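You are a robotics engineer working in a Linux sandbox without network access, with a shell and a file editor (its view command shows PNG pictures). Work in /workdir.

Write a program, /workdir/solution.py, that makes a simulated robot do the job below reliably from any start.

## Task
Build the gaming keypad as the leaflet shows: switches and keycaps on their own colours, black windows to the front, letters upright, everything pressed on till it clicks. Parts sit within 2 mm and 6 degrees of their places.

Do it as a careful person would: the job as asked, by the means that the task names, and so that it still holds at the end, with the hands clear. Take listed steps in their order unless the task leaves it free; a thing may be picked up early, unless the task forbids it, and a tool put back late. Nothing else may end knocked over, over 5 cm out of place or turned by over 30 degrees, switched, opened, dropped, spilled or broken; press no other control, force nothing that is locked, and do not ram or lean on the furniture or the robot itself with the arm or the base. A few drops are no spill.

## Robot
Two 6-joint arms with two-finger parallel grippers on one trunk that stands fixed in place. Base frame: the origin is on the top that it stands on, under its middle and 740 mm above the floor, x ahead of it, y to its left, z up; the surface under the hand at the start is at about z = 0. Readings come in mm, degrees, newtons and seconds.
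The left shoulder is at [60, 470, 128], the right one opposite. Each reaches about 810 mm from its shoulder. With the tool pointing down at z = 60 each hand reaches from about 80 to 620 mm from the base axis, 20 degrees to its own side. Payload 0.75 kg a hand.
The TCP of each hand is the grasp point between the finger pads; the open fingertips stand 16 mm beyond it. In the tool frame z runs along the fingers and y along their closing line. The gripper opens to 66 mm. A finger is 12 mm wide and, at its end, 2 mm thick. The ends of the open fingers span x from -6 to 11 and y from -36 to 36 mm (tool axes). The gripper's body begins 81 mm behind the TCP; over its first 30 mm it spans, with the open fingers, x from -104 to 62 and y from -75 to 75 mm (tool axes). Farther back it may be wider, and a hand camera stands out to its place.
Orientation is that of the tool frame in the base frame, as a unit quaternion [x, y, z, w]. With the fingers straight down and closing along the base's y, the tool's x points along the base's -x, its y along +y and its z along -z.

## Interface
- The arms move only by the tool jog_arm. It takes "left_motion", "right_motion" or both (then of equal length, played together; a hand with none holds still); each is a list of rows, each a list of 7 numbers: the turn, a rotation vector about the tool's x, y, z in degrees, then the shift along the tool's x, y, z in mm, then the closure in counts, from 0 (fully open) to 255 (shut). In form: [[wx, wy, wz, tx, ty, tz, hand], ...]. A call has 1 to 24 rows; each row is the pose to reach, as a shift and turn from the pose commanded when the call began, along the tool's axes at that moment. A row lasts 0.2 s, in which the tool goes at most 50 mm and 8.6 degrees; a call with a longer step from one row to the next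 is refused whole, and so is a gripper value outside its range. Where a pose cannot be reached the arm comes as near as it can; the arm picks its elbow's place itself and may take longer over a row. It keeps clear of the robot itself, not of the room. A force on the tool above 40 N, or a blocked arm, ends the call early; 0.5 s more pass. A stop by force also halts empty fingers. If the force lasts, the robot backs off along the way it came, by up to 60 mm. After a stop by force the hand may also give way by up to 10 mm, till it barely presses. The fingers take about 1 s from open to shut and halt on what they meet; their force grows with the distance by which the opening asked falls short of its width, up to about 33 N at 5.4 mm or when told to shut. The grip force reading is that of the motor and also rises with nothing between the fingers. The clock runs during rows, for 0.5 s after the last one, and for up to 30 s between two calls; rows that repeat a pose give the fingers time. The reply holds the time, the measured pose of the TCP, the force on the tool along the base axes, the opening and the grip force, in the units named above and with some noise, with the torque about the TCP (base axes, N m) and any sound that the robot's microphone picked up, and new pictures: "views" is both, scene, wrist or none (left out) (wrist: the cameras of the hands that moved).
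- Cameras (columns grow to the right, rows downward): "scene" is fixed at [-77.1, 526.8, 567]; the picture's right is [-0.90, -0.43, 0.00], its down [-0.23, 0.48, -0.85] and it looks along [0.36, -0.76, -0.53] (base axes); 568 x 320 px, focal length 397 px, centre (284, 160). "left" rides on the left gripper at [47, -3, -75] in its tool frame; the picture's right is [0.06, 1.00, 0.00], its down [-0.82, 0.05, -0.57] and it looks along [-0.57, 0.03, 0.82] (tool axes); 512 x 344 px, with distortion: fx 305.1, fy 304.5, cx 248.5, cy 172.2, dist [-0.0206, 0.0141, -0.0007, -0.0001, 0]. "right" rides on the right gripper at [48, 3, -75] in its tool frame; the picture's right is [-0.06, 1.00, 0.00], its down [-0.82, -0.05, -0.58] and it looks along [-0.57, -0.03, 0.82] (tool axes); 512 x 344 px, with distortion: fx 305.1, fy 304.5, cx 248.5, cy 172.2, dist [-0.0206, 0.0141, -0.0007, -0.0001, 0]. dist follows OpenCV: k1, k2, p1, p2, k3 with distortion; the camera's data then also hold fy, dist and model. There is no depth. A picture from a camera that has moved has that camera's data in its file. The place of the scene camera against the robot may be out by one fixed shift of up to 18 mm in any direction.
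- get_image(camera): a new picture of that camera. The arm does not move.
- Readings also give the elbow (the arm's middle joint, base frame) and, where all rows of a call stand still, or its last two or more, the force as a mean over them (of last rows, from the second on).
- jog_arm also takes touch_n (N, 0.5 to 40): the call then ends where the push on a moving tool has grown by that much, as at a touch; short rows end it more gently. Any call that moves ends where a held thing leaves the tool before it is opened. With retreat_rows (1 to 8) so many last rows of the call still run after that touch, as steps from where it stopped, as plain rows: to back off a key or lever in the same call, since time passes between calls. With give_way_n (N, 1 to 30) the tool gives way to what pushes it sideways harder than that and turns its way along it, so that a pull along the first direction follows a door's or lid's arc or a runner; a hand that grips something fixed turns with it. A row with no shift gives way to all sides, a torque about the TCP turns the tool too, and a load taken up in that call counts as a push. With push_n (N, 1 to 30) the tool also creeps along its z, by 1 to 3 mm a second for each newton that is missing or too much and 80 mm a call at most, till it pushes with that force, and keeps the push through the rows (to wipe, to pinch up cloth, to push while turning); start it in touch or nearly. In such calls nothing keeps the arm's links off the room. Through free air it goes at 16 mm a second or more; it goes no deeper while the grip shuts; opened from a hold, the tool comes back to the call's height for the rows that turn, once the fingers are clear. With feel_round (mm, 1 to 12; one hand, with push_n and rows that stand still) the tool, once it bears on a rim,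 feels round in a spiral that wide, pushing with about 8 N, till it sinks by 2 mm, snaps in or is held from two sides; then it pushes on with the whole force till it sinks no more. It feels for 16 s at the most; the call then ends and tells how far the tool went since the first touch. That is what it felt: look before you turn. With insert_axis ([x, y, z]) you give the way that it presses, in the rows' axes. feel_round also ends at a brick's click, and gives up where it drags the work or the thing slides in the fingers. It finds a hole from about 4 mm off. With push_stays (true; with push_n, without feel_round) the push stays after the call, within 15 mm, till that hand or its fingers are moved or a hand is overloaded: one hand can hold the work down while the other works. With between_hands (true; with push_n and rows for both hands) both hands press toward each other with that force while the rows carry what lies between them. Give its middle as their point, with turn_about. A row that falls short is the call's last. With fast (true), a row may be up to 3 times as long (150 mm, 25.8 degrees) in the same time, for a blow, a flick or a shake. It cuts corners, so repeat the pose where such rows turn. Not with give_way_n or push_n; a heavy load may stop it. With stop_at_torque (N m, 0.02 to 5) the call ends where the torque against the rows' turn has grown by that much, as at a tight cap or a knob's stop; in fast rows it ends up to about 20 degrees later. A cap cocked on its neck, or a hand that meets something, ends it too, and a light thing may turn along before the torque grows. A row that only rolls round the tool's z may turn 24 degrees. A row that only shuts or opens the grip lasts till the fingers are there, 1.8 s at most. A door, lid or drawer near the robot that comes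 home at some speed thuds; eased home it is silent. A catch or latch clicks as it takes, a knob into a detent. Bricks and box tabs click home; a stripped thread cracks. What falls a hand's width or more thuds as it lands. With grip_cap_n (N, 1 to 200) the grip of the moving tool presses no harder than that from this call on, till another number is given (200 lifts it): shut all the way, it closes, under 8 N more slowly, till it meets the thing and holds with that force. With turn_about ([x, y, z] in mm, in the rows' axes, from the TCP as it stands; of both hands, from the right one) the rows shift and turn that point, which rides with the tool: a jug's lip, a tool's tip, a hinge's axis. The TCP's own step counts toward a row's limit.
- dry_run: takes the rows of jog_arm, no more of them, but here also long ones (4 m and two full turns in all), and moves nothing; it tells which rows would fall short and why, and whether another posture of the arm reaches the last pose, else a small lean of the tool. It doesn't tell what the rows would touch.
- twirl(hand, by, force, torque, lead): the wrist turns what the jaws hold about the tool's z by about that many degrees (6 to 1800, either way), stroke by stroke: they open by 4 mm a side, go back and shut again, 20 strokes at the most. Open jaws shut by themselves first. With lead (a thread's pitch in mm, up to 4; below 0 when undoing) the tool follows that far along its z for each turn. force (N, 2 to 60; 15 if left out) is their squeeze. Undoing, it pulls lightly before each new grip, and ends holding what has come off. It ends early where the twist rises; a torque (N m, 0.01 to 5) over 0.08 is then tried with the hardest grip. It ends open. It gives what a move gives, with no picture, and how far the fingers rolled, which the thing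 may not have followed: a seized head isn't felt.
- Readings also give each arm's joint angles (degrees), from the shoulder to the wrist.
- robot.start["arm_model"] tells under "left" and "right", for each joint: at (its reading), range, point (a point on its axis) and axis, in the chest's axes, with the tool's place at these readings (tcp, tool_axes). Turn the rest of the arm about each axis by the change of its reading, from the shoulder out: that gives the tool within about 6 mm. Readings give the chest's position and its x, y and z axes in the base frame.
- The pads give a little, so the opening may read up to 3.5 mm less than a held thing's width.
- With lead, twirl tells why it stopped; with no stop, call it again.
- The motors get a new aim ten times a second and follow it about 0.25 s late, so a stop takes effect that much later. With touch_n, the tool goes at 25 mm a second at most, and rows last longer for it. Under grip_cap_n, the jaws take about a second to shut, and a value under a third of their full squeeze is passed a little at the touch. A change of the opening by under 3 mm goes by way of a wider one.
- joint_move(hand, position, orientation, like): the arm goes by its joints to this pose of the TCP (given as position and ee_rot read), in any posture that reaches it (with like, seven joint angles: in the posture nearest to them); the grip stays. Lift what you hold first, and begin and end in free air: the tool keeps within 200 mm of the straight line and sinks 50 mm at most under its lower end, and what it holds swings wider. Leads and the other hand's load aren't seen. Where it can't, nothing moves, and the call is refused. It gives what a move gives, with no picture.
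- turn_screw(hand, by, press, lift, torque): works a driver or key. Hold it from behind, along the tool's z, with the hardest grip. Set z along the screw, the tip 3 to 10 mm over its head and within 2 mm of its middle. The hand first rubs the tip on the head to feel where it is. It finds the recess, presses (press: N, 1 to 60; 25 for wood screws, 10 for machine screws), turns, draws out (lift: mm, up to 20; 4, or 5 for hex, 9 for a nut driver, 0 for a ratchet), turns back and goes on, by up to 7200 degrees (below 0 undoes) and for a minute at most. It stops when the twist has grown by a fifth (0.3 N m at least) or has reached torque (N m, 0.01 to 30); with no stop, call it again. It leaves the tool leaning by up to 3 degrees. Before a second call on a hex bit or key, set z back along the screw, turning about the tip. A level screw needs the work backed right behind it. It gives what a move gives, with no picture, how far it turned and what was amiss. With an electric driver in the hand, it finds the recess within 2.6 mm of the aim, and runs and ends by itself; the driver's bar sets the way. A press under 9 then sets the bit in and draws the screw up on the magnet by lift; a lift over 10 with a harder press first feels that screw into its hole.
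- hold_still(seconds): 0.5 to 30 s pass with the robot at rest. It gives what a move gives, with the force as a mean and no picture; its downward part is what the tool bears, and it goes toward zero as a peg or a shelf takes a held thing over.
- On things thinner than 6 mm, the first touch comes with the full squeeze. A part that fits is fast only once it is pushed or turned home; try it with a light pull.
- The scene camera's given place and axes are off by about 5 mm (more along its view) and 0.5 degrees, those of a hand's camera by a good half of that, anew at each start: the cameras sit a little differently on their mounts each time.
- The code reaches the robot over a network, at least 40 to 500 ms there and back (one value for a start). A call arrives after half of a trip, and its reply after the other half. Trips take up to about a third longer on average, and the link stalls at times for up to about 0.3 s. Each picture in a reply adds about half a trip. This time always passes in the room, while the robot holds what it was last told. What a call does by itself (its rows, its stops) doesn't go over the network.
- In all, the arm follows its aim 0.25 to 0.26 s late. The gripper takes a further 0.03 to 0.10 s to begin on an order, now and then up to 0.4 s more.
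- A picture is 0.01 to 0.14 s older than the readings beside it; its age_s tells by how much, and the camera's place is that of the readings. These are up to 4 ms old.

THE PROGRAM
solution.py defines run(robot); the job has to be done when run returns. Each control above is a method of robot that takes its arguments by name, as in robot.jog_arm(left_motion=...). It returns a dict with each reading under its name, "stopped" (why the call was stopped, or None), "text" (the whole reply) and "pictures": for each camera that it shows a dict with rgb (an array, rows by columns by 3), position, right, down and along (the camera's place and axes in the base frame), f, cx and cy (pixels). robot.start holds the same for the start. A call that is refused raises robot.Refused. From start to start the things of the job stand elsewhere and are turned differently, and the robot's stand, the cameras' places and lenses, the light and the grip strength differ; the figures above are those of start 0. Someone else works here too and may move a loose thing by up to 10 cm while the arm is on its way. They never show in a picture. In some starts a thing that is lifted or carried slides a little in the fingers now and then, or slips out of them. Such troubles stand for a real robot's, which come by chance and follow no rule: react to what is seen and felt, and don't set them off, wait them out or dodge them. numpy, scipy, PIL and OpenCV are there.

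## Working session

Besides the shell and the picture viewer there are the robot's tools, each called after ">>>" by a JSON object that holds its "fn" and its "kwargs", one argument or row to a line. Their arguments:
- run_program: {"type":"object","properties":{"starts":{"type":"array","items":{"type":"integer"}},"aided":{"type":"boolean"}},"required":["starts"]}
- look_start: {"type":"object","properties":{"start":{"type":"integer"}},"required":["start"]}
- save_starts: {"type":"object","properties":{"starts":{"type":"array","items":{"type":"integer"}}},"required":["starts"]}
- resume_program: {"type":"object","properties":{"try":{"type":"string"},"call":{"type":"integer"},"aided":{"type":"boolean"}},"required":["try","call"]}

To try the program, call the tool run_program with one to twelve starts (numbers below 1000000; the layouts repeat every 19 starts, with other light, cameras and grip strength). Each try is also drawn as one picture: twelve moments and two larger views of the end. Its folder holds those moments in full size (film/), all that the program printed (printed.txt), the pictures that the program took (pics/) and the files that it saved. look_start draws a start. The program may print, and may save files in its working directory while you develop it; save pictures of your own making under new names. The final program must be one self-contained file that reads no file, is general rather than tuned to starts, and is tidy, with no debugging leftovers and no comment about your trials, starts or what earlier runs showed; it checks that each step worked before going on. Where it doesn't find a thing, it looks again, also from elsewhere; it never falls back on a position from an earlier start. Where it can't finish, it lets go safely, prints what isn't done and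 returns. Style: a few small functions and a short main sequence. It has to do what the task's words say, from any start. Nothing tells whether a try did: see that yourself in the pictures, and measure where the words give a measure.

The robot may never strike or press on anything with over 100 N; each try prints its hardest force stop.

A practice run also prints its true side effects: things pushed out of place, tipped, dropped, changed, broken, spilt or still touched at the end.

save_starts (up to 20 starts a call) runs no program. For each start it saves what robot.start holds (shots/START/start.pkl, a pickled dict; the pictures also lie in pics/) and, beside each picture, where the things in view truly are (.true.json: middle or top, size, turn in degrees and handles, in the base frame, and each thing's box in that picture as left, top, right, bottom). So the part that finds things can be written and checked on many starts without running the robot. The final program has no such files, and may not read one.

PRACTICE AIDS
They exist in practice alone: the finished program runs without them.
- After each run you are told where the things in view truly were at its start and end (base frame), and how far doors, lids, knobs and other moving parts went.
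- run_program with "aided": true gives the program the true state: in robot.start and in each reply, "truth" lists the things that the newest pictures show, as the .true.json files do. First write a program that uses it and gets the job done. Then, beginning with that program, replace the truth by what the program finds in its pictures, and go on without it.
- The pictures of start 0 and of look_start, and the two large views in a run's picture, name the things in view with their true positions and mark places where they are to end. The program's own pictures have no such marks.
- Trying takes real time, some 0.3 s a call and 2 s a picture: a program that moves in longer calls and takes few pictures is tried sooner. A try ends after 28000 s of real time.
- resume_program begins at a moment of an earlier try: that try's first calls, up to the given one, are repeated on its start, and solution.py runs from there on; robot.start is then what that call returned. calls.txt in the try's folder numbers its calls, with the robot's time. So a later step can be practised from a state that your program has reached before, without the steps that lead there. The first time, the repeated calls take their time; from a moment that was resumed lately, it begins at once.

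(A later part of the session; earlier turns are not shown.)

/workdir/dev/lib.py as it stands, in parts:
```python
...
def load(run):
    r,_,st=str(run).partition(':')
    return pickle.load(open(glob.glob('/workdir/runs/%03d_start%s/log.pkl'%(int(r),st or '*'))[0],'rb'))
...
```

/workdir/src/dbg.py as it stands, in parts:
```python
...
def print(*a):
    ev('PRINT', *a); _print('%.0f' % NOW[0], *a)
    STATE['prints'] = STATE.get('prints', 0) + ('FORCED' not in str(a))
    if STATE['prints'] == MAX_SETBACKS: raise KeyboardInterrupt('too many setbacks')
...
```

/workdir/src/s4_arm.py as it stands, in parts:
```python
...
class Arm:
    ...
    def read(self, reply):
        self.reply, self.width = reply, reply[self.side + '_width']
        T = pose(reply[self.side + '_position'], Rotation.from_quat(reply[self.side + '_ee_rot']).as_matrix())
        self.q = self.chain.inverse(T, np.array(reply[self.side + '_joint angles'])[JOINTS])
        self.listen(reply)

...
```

View /workdir/runs/042_start261/film.png

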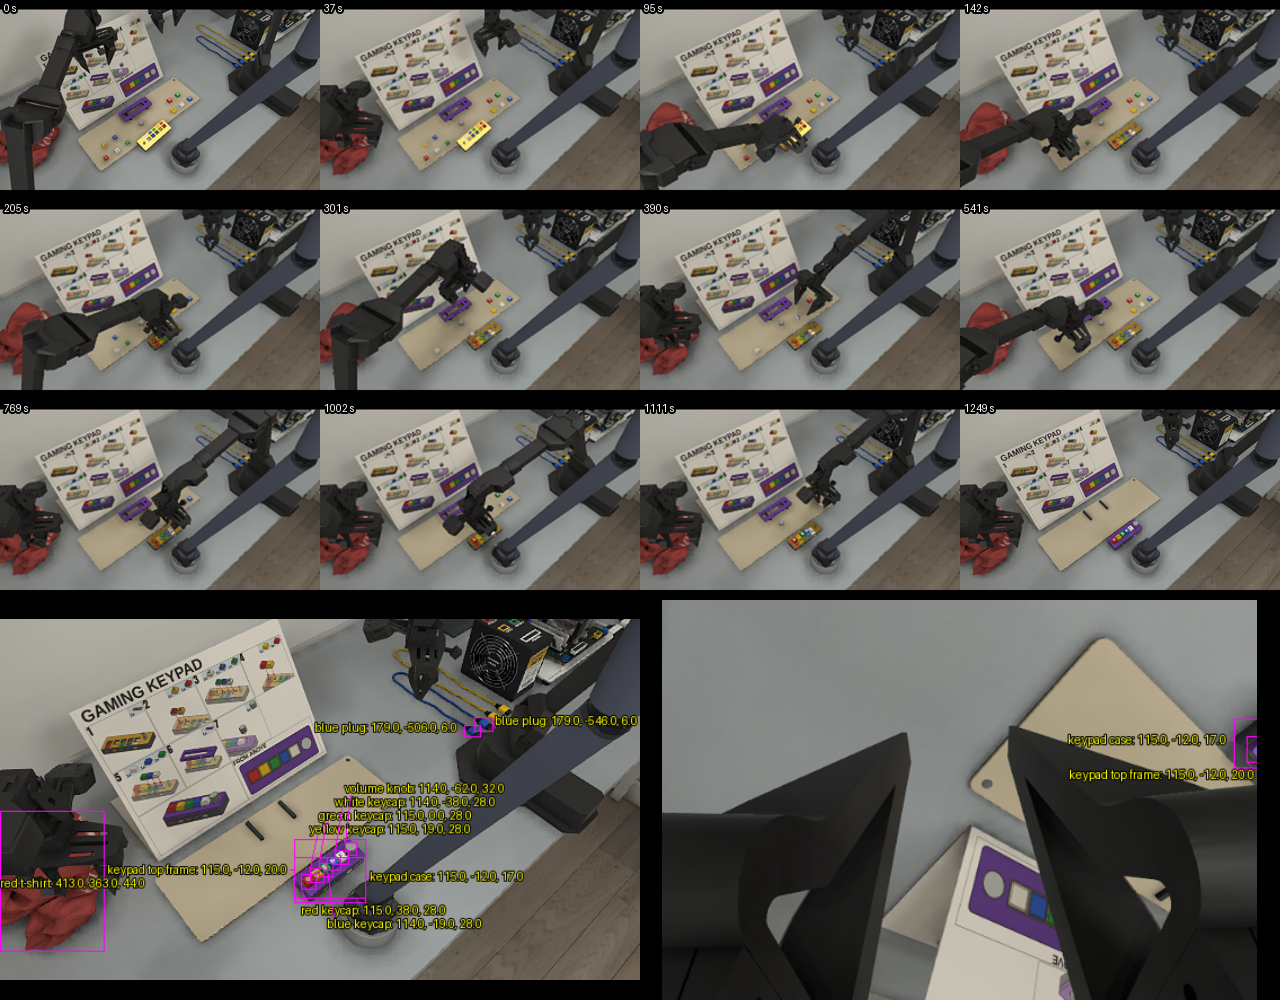

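```bash
cd /workdir && for s in $(seq 261 272); do echo "== $s $(md5sum < runs/042_start$s/solution.py | cut -c1-8)"; cat runs/042_start$s/printed.txt | tail -15; done
```

```text
== 261 8ee3aa2f
blue switch: stopped in row 9 (left hand): the held thing left the tool; the commanded pose is now the measured one
blue switch: stopped in row 23 (right hand): the held thing left the tool; the commanded pose is now the measured one
white switch: stopped in row 17 (left hand): the held thing left the tool; the commanded pose is now the measured one
white switch: stopped in row 12 (right hand): the held thing left the tool; the commanded pose is now the measured one
red cap: stopped in row 11 (right hand): the held thing left the tool; the commanded pose is now the measured one
the keypad is built
== 262 8ee3aa2f
the keypad is built
== 263 8ee3aa2f
red cap: the red cap is not where it was seen
the keypad is built
== 264 8ee3aa2f
the keypad is built
== 265 8ee3aa2f
yellow switch: stopped in row 6 (left hand): the held thing left the tool; the commanded pose is now the measured one
blue switch: stopped in row 19 (left hand): the held thing left the tool; the commanded pose is now the measured one
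the keypad is built
== 266 8ee3aa2f
green switch: the green switch is not where it was seen
green switch: stopped in row 5 (left hand): the held thing left the tool; the commanded pose is now the measured one
frame: stopped in row 5 (right hand): the held thing left the tool; the commanded pose is now the measured one
clearing the hand: it has slipped out of the fingers
frame: the frame does not line up
the keypad is built
== 267 8ee3aa2f
red switch: stopped in row 18 (left hand): the held thing left the tool; the commanded pose is now the measured one
blue switch: the blue switch is not where it was seen
blue switch: stopped in row 9 (left hand): the held thing left the tool; the commanded pose is now the measured one
white switch: stopped in row 17 (left hand): the held thing left the tool; the commanded pose is now the measured one
white switch: the fingers closed to 2.9 mm and do not hold the white switch
the keypad is built
== 268 8ee3aa2f
the keypad is built
== 269 8ee3aa2f
frame: stopped in row 14 (left hand): the held thing left the tool; the commanded pose is now the measured one
the keypad is built
== 270 8ee3aa2f
blue switch: stopped in row 8 (left hand): the held thing left the tool; the commanded pose is now the measured one
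the keypad is built
== 271 8ee3aa2f
the keypad is built
== 272 8ee3aa2f
yellow cap: the yellow cap is not where it was seen
the keypad is built
```

```bash
cd /workdir && head -30 runs/042_start262/calls.txt | cut -c1-220; grep -n -i click runs/042_start262/calls.txt | cut -c1-200 | head -30; cat runs/042_start262/pics/005_left.json 2>/dev/null | head -40; ls runs/042_start262/pics | wc -l; ls runs/042_start262; tail -120 solution.py
```

```text
1 2.3 s jog_arm
2 5.2 s jog_arm
3 7.9 s jog_arm
4 8.0 s get_image
5 10.3 s jog_arm
6 10.5 s get_image
7 16.0 s jog_arm
8 17.1 s jog_arm
9 17.2 s get_image
10 19.5 s jog_arm
11 19.7 s get_image
12 25.0 s jog_arm
13 28.1 s jog_arm
14 28.2 s get_image
15 30.6 s jog_arm
16 30.7 s get_image
17 36.3 s jog_arm
18 37.3 s jog_arm
19 37.4 s get_image
20 39.8 s jog_arm
21 39.9 s get_image
22 74.8 s jog_arm
23 78.3 s jog_arm
24 78.4 s get_image
25 80.7 s jog_arm
26 84.0 s jog_arm
27 87.8 s jog_arm
28 88.0 s get_image
29 89.1 s jog_arm
30 90.9 s jog_arm
{"position": [112.9, 89.0, 267.2], "right": [-0.0613, 0.9981, -0.0098], "down": [0.8116, 0.0555, 0.5816], "along": [0.5811, 0.0277, -0.8133], "f": 305.1, "cx": 248.5, "cy": 172.2, "fy": 304.5, "dist": [-0.0206, 0.0141, -0.0007, -0.0001, 0], "model": "radial", "age_s": 0.05}184
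calls.txt
film
film.png
pics
printed.txt
solution.py
    for attempt in range(5):
        if not sits_well(arm.load, inv(arm.held)):
            raise Setback(f'the {arm.load} sits badly in the fingers')
        arm.creep(over_seat(arm, bench, clear, shift), (0.45, 0.45, 1.5))
        sight_seat(arm, bench, 8)
        miss = offset(bench.places['case'] @ pose([shift, 0, clear]) @ seat_of(arm.load), arm.carried)
        if np.hypot(*miss[:2]) < 0.6 + 0.1 * attempt and np.abs(miss[3:]).max() < 2 + 0.3 * attempt:
            return clear - miss[2]
    raise Setback(f'the {arm.load} does not line up')


def press_on(arm, bench):
    """Presses the load on to its seat until it clicks, and lets go."""
    name = arm.load
    arm.travel(over_seat(arm, bench, kind_of(name).clear + 22), bench.travel_height(), 25)
    sight_seat(arm, bench, 30)
    for attempt, shift in enumerate((0, 0, 1, -1)):
        height = line_up(arm, bench, shift)
        arm.clicked = False
        arm.go(pose(bench.places['case'][:3, 2] * (1.5 - height)) @ arm.tool, pace=2.5)
        for force in (5, 9, 14):
            if not arm.clicked:
                arm.bear(force + 2.5 * attempt)
        arm.bear(2)
        if not arm.clicked:
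            arm.back_off(height + 3)
        if arm.clicked:
            bench.last[name] = arm.carried
            let_go(arm)
            if not arm.clicked:
                raise Setback(f'the {name} has come off again')
            return
    raise Setback(f'the {name} does not click')


def confirm(arms, bench, arm, name):
    """Counts a part as built once a picture shows it on its seat: from where the hand is, or from elsewhere."""
    keypad = keypad_shape([*bench.built, name])
    for arm, T in [(arm, None), *islice(lookouts(arms, bench, name), 3)]:
        if T is not None:
            arm.set_out(T, 85)
        view = arm.look()
        seat = see_keypad(view, bench, keypad, 20).pose @ seat_of(name)
        if view.fit(SHAPES[name], seat, (0.5, 0.5, 0.5, 1, 1, 1), reaches=(3, 2)).score > 0.25:
            return bench.add(name)
    raise Setback(f'the {name} does not show on its seat')


def let_go(arm):
    arm.load = None
    arm.grip(arm.width + 11)
    arm.back_off(30)


def set_down(arms, bench, arm):
    """Stands the load on a free spot."""
    name = arm.load
    bench.last[name] = arm.carried
    if name != 'case':
        with suppress(Setback):
            locate(arms, bench, 'case')
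    tool = choose_shelf(arms, bench, arm)
    arm.travel(raised(tool, 14), bench.travel_height(), 25)
    arm.go(raised(tool, -5), pace=3)
    arm.bear(0)
    bench.put(name, arm.carried)
    if tilt_of(arm.carried) > 12:
        bench.forget(name)
    let_go(arm)


def recover(arms, bench, arm):
    """Leaves a hand empty and clear of all things."""
    for _ in range(3):
        try:
            if arm.load and arm.width < 4:
                bench.last[arm.load], arm.load = arm.carried, None
            arm.rise(bench.travel_height())
            return arm.load and set_down(arms, bench, arm)
        except Setback as why:
            print('clearing the hand:', why)
    if arm.load:
        with suppress(Setback):
            arm.touch_down(150)
            let_go(arm)


def mount(arms, bench, name):
    """Puts one part on the keypad, by way of whatever it takes. Returns whether it is on."""
    setbacks = 0
    for attempt in range(30):
        try:
            if not (locate(arms, bench, 'case', 2) and locate(arms, bench, name, 2)):
                print(f'{name}: it is nowhere to be seen, or the case is not')
                break
            whim = 15 * max(0, setbacks - 1, attempt - 6)
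            arm, ready = pick_up(arms, bench, name if well_placed(arms, bench) else 'case', whim)
            if ready:
                press_on(arm, bench)
                confirm(arms, bench, arm, name)
                return True
            set_down(arms, bench, arm)
        except (Setback, ValueError) as why:
            print(f'{name}: {why}')
            setbacks += 1
            for arm in arms:
                recover(arms, bench, arm)
    return False


def run(robot):
    left, right = arms = Arm(robot, 'left'), Arm(robot, 'right')
    left.other, right.other = right, left
    bench, missing = get_bearings(arms), list(ORDER)
    while bench and missing and mount(arms, bench, missing[0]):
        del missing[0]
    for arm in arms:
        with suppress(Setback):
            arm.park()
    print('not done: ' + ', '.join(missing) if missing else 'the keypad is built')
```

```bash
cd /workdir && cat > my/chk042.py <<'EOF'
import json, glob, numpy as np, cv2, os
MOUNT = {'left': ([47,-3,-75], [[.06,1,0],[-.82,.05,-.57],[-.57,.03,.82]]),
         'right': ([48,3,-75], [[-.06,1,0],[-.82,-.05,-.58],[-.57,-.03,.82]])}
for s in range(261, 273):
    rows = []
    for f in sorted(glob.glob(f'runs/042_start{s}/pics/*.json'), key=lambda f: int(os.path.basename(f).split('_')[0])):
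        n, h = os.path.basename(f)[:-5].split('_')[:2]
        if h == 'scene': continue
        c = json.load(open(f)); p, A = map(np.array, MOUNT[h])
        R = np.array([c['right'], c['down'], c['along']]).T @ A
        rows.append((int(n), h, np.array(c['position']) - R @ p))
    if s in (262,):
        for n, h, t in rows: print(n, h, t.round())
EOF
python3 my/chk042.py; grep -n "^ORDER" solution.py
```

```text
0 left [283.  52. 269.]
0 right [ 299. -188.  287.]
5 left [161.  91. 193.]
8 left [157. 279. 191.]
12 left [288. 279. 192.]
14 left [290.  90. 194.]
18 right [163. -12. 193.]
21 right [ 160. -199.  190.]
25 right [ 289. -198.  193.]
27 right [289.  -9. 193.]
31 left [167.  34.  87.]
37 left [166.  33.  31.]
40 left [167.  34.  31.]
51 left [173. 247.  64.]
58 left [174. 247.  24.]
64 left [173. 246.  31.]
68 left [108.  42.  65.]
73 left [107.  41.  45.]
82 left [108.  43.  66.]
86 left [218. 223.  68.]
93 left [221. 225.  24.]
97 left [218. 224.  31.]
101 left [108.  24.  66.]
104 left [108.  23.  45.]
112 left [108.  26.  66.]
116 left [175. 162.  62.]
124 left [174. 157.  24.]
128 left [174. 158.  31.]
132 left [105.   4.  66.]
136 left [108.   5.  44.]
144 left [108.   8.  67.]
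149 left [240. 180.  63.]
156 left [240. 182.  24.]
162 left [239. 183.  31.]
167 left [110. -11.  65.]
171 left [108. -11.  45.]
179 left [108.  -9.  69.]
181 left [172. 204.  63.]
188 left [174. 203.  23.]
193 left [173. 203.  31.]
197 left [107. -29.  65.]
202 left [107. -30.  45.]
205 left [108. -31.  47.]
212 left [107. -28.  68.]
215 right [241. -68.  58.]
223 right [241. -68.  24.]
228 right [240. -69.  25.]
232 right [110.  46.  71.]
236 right [109.  46.  53.]
245 right [110.  46.  71.]
247 right [177. -57.  58.]
253 right [176. -59.  24.]
257 right [175. -58.  26.]
261 right [109.  26.  72.]
266 right [109.  28.  52.]
271 right [110.  27.  52.]
275 right [108.  27.  52.]
280 right [109.  27.  52.]
287 right [110.  28.  71.]
289 right [ 222. -124.   59.]
295 right [ 222. -125.   24.]
300 right [ 221. -124.   25.]
303 right [112.  10.  72.]
306 right [110.  10.  50.]
308 right [109.  10.  51.]
315 right [109.   9.  71.]
318 right [ 175. -148.   58.]
324 right [ 175. -148.   24.]
329 right [ 174. -149.   26.]
332 right [109. -11.  72.]
337 right [109. -12.  51.]
345 right [110. -12.  70.]
347 right [ 175. -105.   60.]
353 right [ 174. -102.   24.]
359 right [ 174. -103.   26.]
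362 right [108. -30.  71.]
365 right [110. -30.  51.]
373 right [109. -29.  70.]
377 left [272.  51.  90.]
380 left [274.  47.  33.]
384 left [271.  51.  34.]
387 left [106.  -1.  79.]
392 left [109.  -3.  56.]
396 left [108.  -3.  58.]
403 left [109.  -3.  67.]
406 right [ 141. -199.   56.]
412 right [ 139. -200.   18.]
419 right [ 139. -200.   21.]
422 right [111. -56.  80.]
424 right [109. -54.  57.]
431 right [110. -55.  73.]
125:ORDER = [f'{colour} {kind}' for kind in ('switch', 'cap') for colour in COLOURS] + ['frame', 'knob']
```

```bash
cd /workdir && cat > my/chk042.py <<'EOF'
import json, glob, numpy as np, cv2, os
MOUNT = {'left': ([47,-3,-75], [[.06,1,0],[-.82,.05,-.57],[-.57,.03,.82]]),
         'right': ([48,3,-75], [[-.06,1,0],[-.82,-.05,-.58],[-.57,-.03,.82]])}
tiles = []
for s in range(261, 273):
    rows = []
    for f in sorted(glob.glob(f'runs/042_start{s}/pics/*.json'), key=lambda f: int(os.path.basename(f).split('_')[0])):
        n, h = os.path.basename(f)[:-5].split('_')[:2]
        if h == 'scene': continue
        c = json.load(open(f)); p, A = map(np.array, MOUNT[h])
        R = np.array([c['right'], c['down'], c['along']]).T @ A
        rows.append((int(n), h, np.array(c['position']) - R @ p, f[:-5] + '.png'))
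    knob = rows[-1][2]
    near = [r for r in rows if np.hypot(*(r[2] - knob)[:2]) < 115 and 40 < r[2][2] < 50 + 6 and abs(r[2][0] - knob[0]) < 35]
    d = [np.hypot(*(r[2] - knob)[:2]) for r in near]
    i = next(i for i in range(len(near) - 1) if d[i] < 36 and d[i + 1] > 85)
    after = next(r for r in rows if r[0] > near[i][0] and r[2][2] > 58)
    print(s, after[0], after[1], after[2].round(), knob.round())
    im = cv2.imread(after[3])
    im = cv2.resize(im[40:344], None, fx=0.98, fy=0.98)
    cv2.putText(im, f'{s} #{after[0]}', (5, 18), 0, 0.6, (0, 255, 255), 2)
    tiles.append(im)
cv2.imwrite('my/chk042.png', np.vstack([np.hstack(tiles[i:i + 3]) for i in range(0, 12, 3)]))
EOF
python3 my/chk042.py
```

```text
261 394 right [115. -39.  64.] [115. -63.  78.]
262 212 left [107. -28.  68.] [110. -55.  73.]
263 237 left [118. -25.  62.] [120. -43.  71.]
264 201 left [109. -60.  70.] [105. -86.  72.]Traceback (most recent call last):
  File "/workdir/my/chk042.py", line 16, in <module>
    i = next(i for i in range(len(near) - 1) if d[i] < 36 and d[i + 1] > 85)
StopIteration
```

```bash
cd /workdir && python3 - <<'EOF'
import re
s = open('my/chk042.py').read()
s = s.replace("i = next(i for i in range(len(near) - 1) if d[i] < 36 and d[i + 1] > 85)",
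 "i = next((i for i in range(len(near) - 1) if d[i] < 40 and d[i + 1] > 80), None)\n    if i is None:\n        print(s, [(r[0], r[1][0], r[2].round().astype(int).tolist()) for r in rows]); tiles.append(np.zeros_like(tiles[0])); continue")
s = s.replace("40 < r[2][2] < 50 + 6", "36 < r[2][2] < 60")
s = s.replace("r[2][2] > 58)", "r[2][2] > near[i][2][2] + 9)")
open('my/chk042.py','w').write(s)
EOF
python3 my/chk042.py
```

```text
261 394 right [115. -39.  64.] [115. -63.  78.]
262 212 left [107. -28.  68.] [110. -55.  73.]
263 237 left [118. -25.  62.] [120. -43.  71.]
264 201 left [109. -60.  70.] [105. -86.  72.]
265 344 left [121. -34.  66.] [116. -39.  74.]
266 236 left [218. -71.  71.] [224. -82.  84.]
267 361 right [118. -20.  62.] [119. -43.  71.]
268 225 left [115. -41.  66.] [125. -51.  77.]
269 217 left [123. -15.  63.] [123. -43.  79.]
270 252 left [118. -31.  72.] [116. -48.  73.]
271 239 left [117. -22.  65.] [117. -42.  78.]
272 223 left [112. -11.  65.] [113. -35.  72.]
```

View /workdir/my/chk042.png

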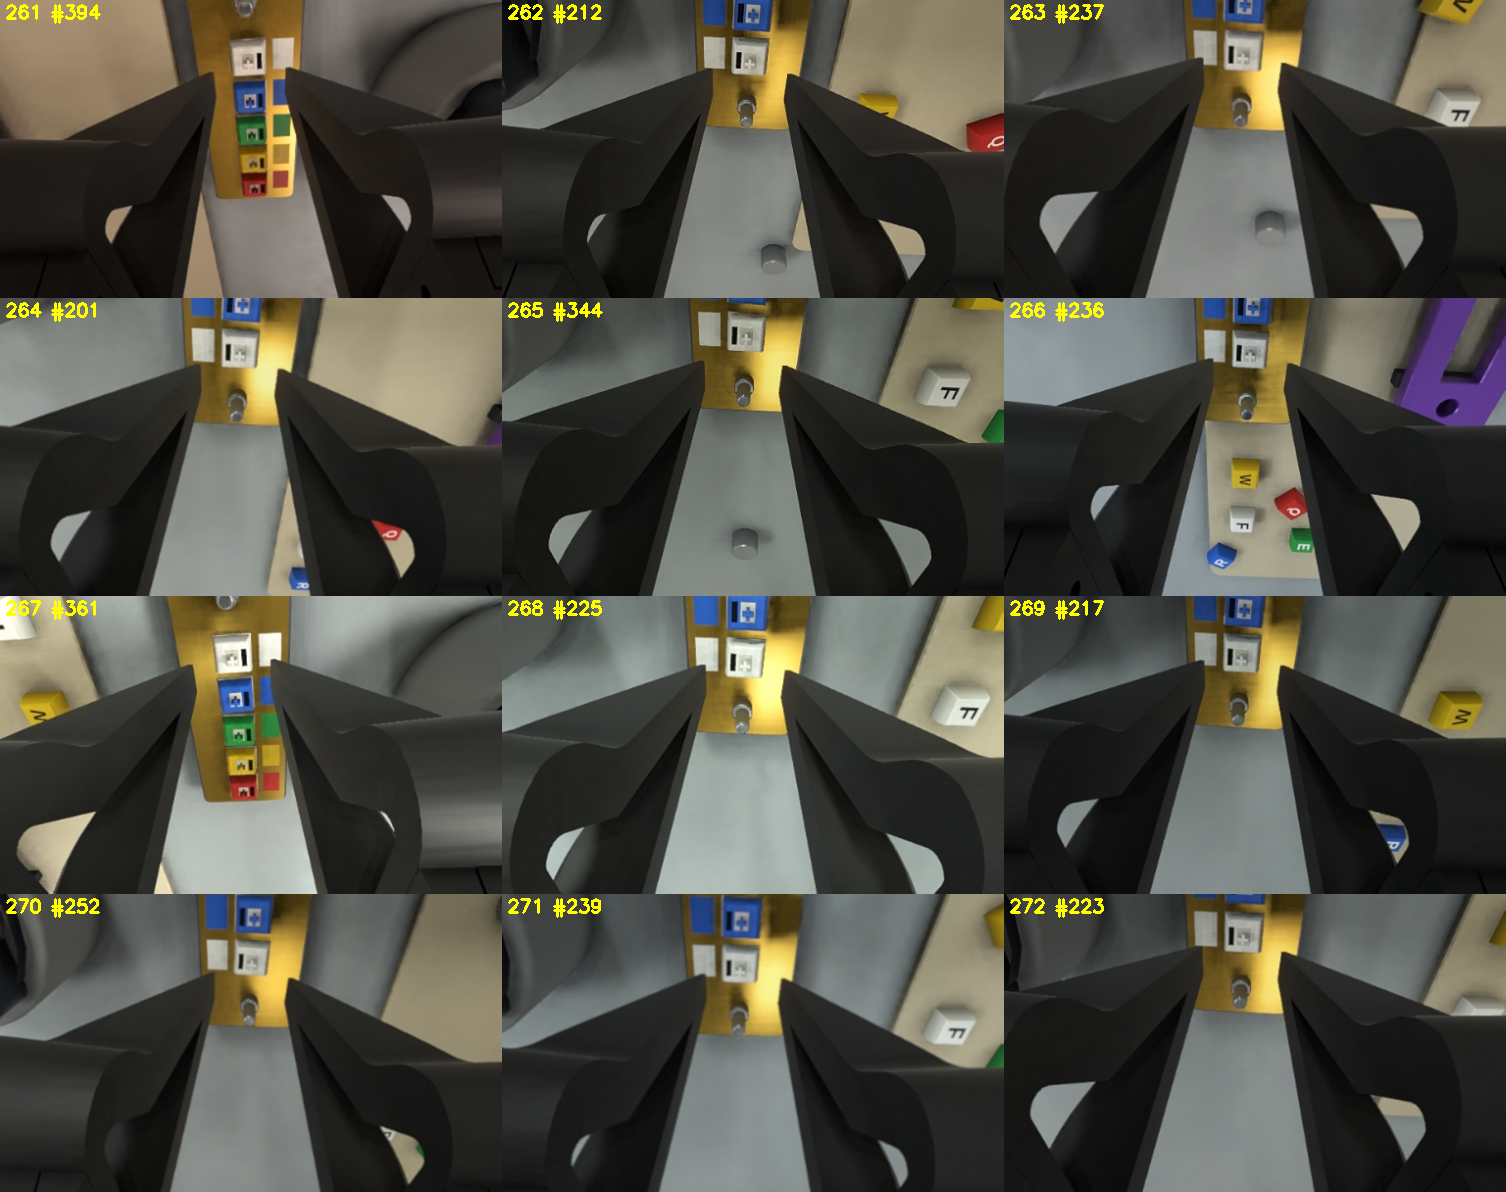

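```bash
cd /workdir && cat > my/chk042b.py <<'EOF'
import json, glob, numpy as np, cv2, os
MOUNT = {'left': ([47,-3,-75], [[.06,1,0],[-.82,.05,-.57],[-.57,.03,.82]]),
         'right': ([48,3,-75], [[-.06,1,0],[-.82,-.05,-.58],[-.57,-.03,.82]])}
WHITE = {262:212,263:237,264:201,265:344,266:236,268:225,269:217,270:252,271:239,272:223}
lines = []
for s, w in WHITE.items():
    rows = []
    for f in sorted(glob.glob(f'runs/042_start{s}/pics/*.json'), key=lambda f: int(os.path.basename(f).split('_')[0])):
        n, h = os.path.basename(f)[:-5].split('_')[:2]
        if h == 'scene' or int(n) > w: continue
        c = json.load(open(f)); p, A = map(np.array, MOUNT[h])
        R = np.array([c['right'], c['down'], c['along']]).T @ A
        rows.append((int(n), h, np.array(c['position']) - R @ p, f[:-5] + '.png'))
    white = rows[-1][2]
    conf = [b for a, b in zip(rows, rows[1:]) if np.hypot(*(b[2]-a[2])[:2]) < 9 and 36 < a[2][2] < 60 and b[2][2] > a[2][2] + 9 and np.hypot(*(b[2]-white)[:2]) < 100]
    print(s, [(c[0], c[1][0]) for c in conf])
    t = []
    for c in conf[-5:][1:4]:
        im = cv2.imread(c[3])[0:190, 170:330]
        im = cv2.resize(im, None, fx=1.5, fy=1.5, interpolation=cv2.INTER_CUBIC)
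        cv2.putText(im, f'{s} #{c[0]}', (5, 275), 0, 0.6, (0, 255, 255), 2)
        t.append(im)
    while len(t) < 3: t.append(np.zeros((285, 240, 3), np.uint8))
    lines.append(np.hstack(t))
cv2.imwrite('my/chk042b.png', np.vstack([np.hstack(lines[i:i + 2]) for i in range(0, 10, 2)]))
EOF
python3 my/chk042b.py
```

```text
262 [(82, 'l'), (112, 'l'), (144, 'l'), (179, 'l'), (212, 'l')]
263 [(101, 'l'), (136, 'l'), (170, 'l'), (208, 'l'), (237, 'l')]
264 [(85, 'l'), (115, 'l'), (146, 'l'), (174, 'l'), (201, 'l')]
265 [(95, 'l'), (189, 'l'), (219, 'l'), (313, 'r'), (344, 'l')]
266 [(83, 'l'), (115, 'l'), (171, 'l'), (199, 'l'), (236, 'l')]
268 [(92, 'l'), (129, 'l'), (162, 'l'), (195, 'l'), (225, 'l')]
269 [(84, 'l'), (122, 'l'), (156, 'l'), (189, 'l'), (217, 'l')]
270 [(92, 'l'), (129, 'l'), (165, 'l'), (217, 'l'), (252, 'l')]
271 [(93, 'l'), (132, 'l'), (175, 'l'), (206, 'l'), (239, 'l')]
272 [(89, 'l'), (125, 'l'), (158, 'l'), (191, 'l'), (223, 'l')]
```

View /workdir/my/chk042b.png

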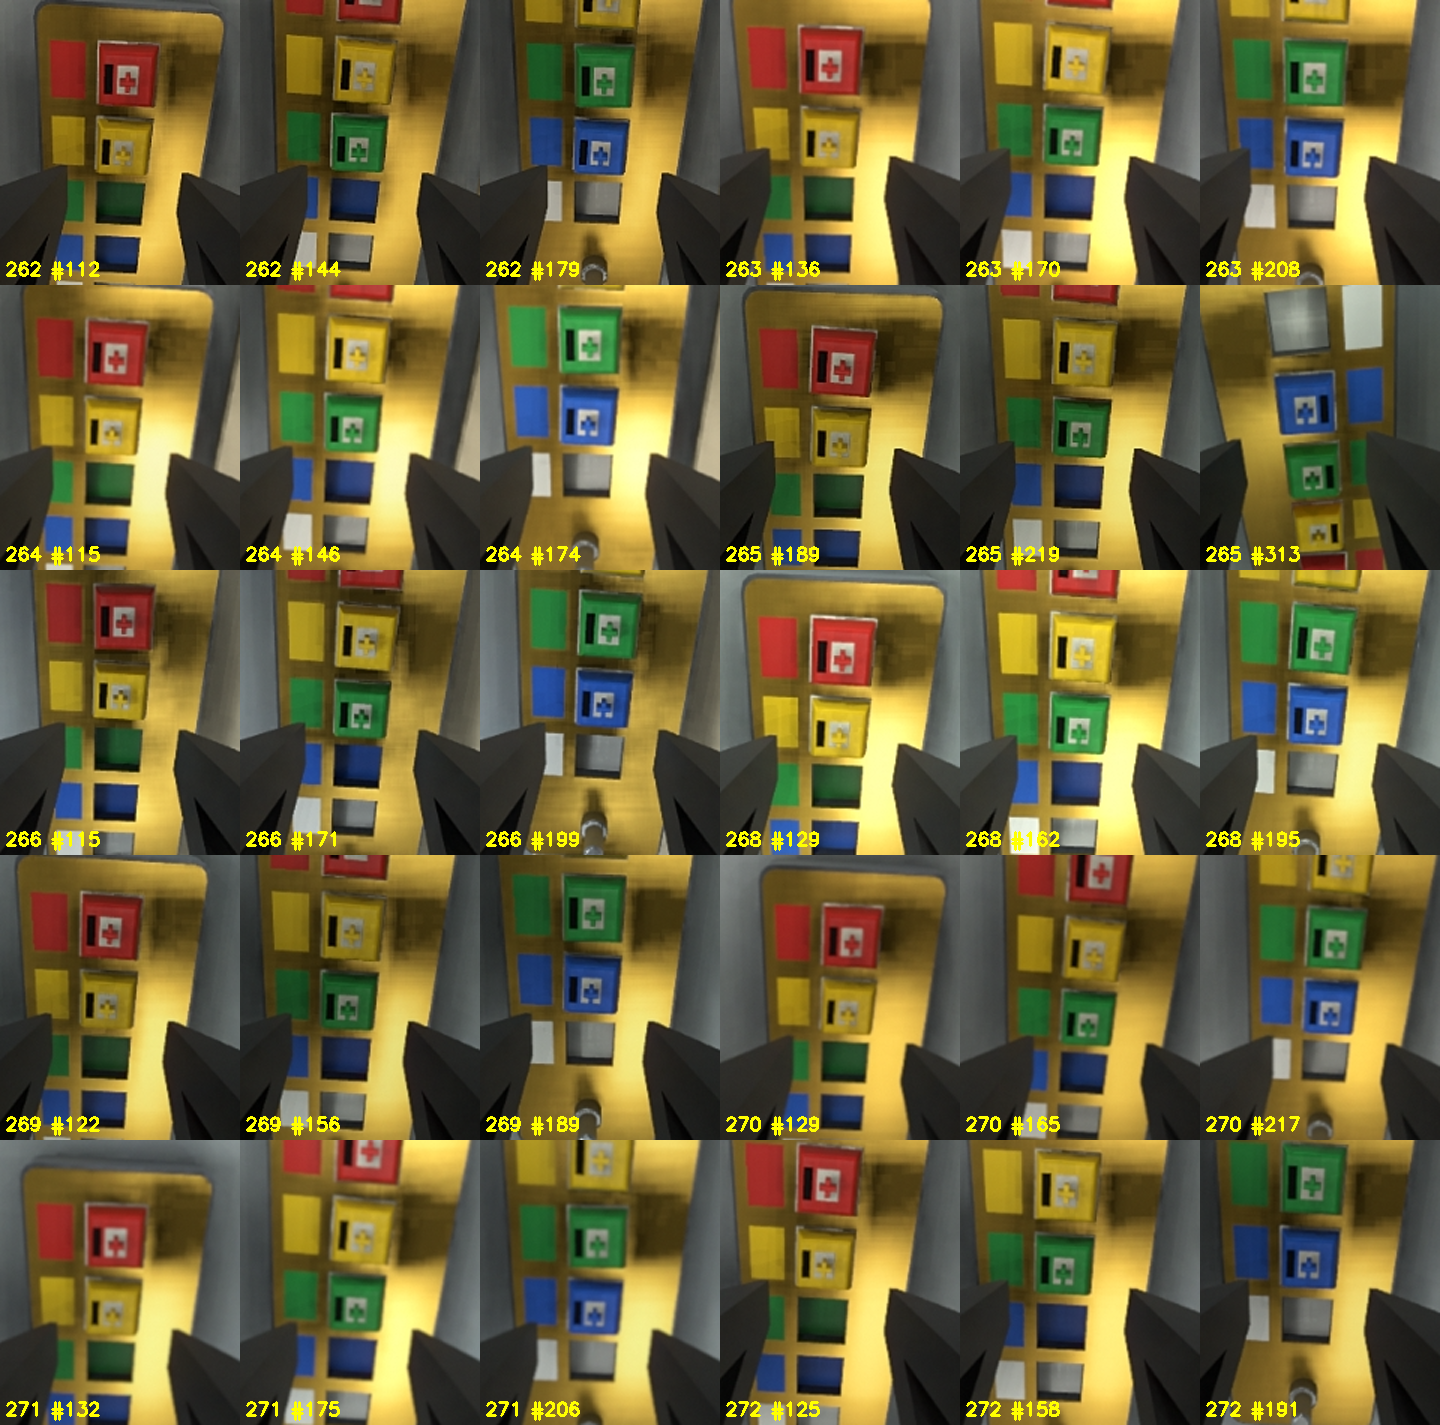

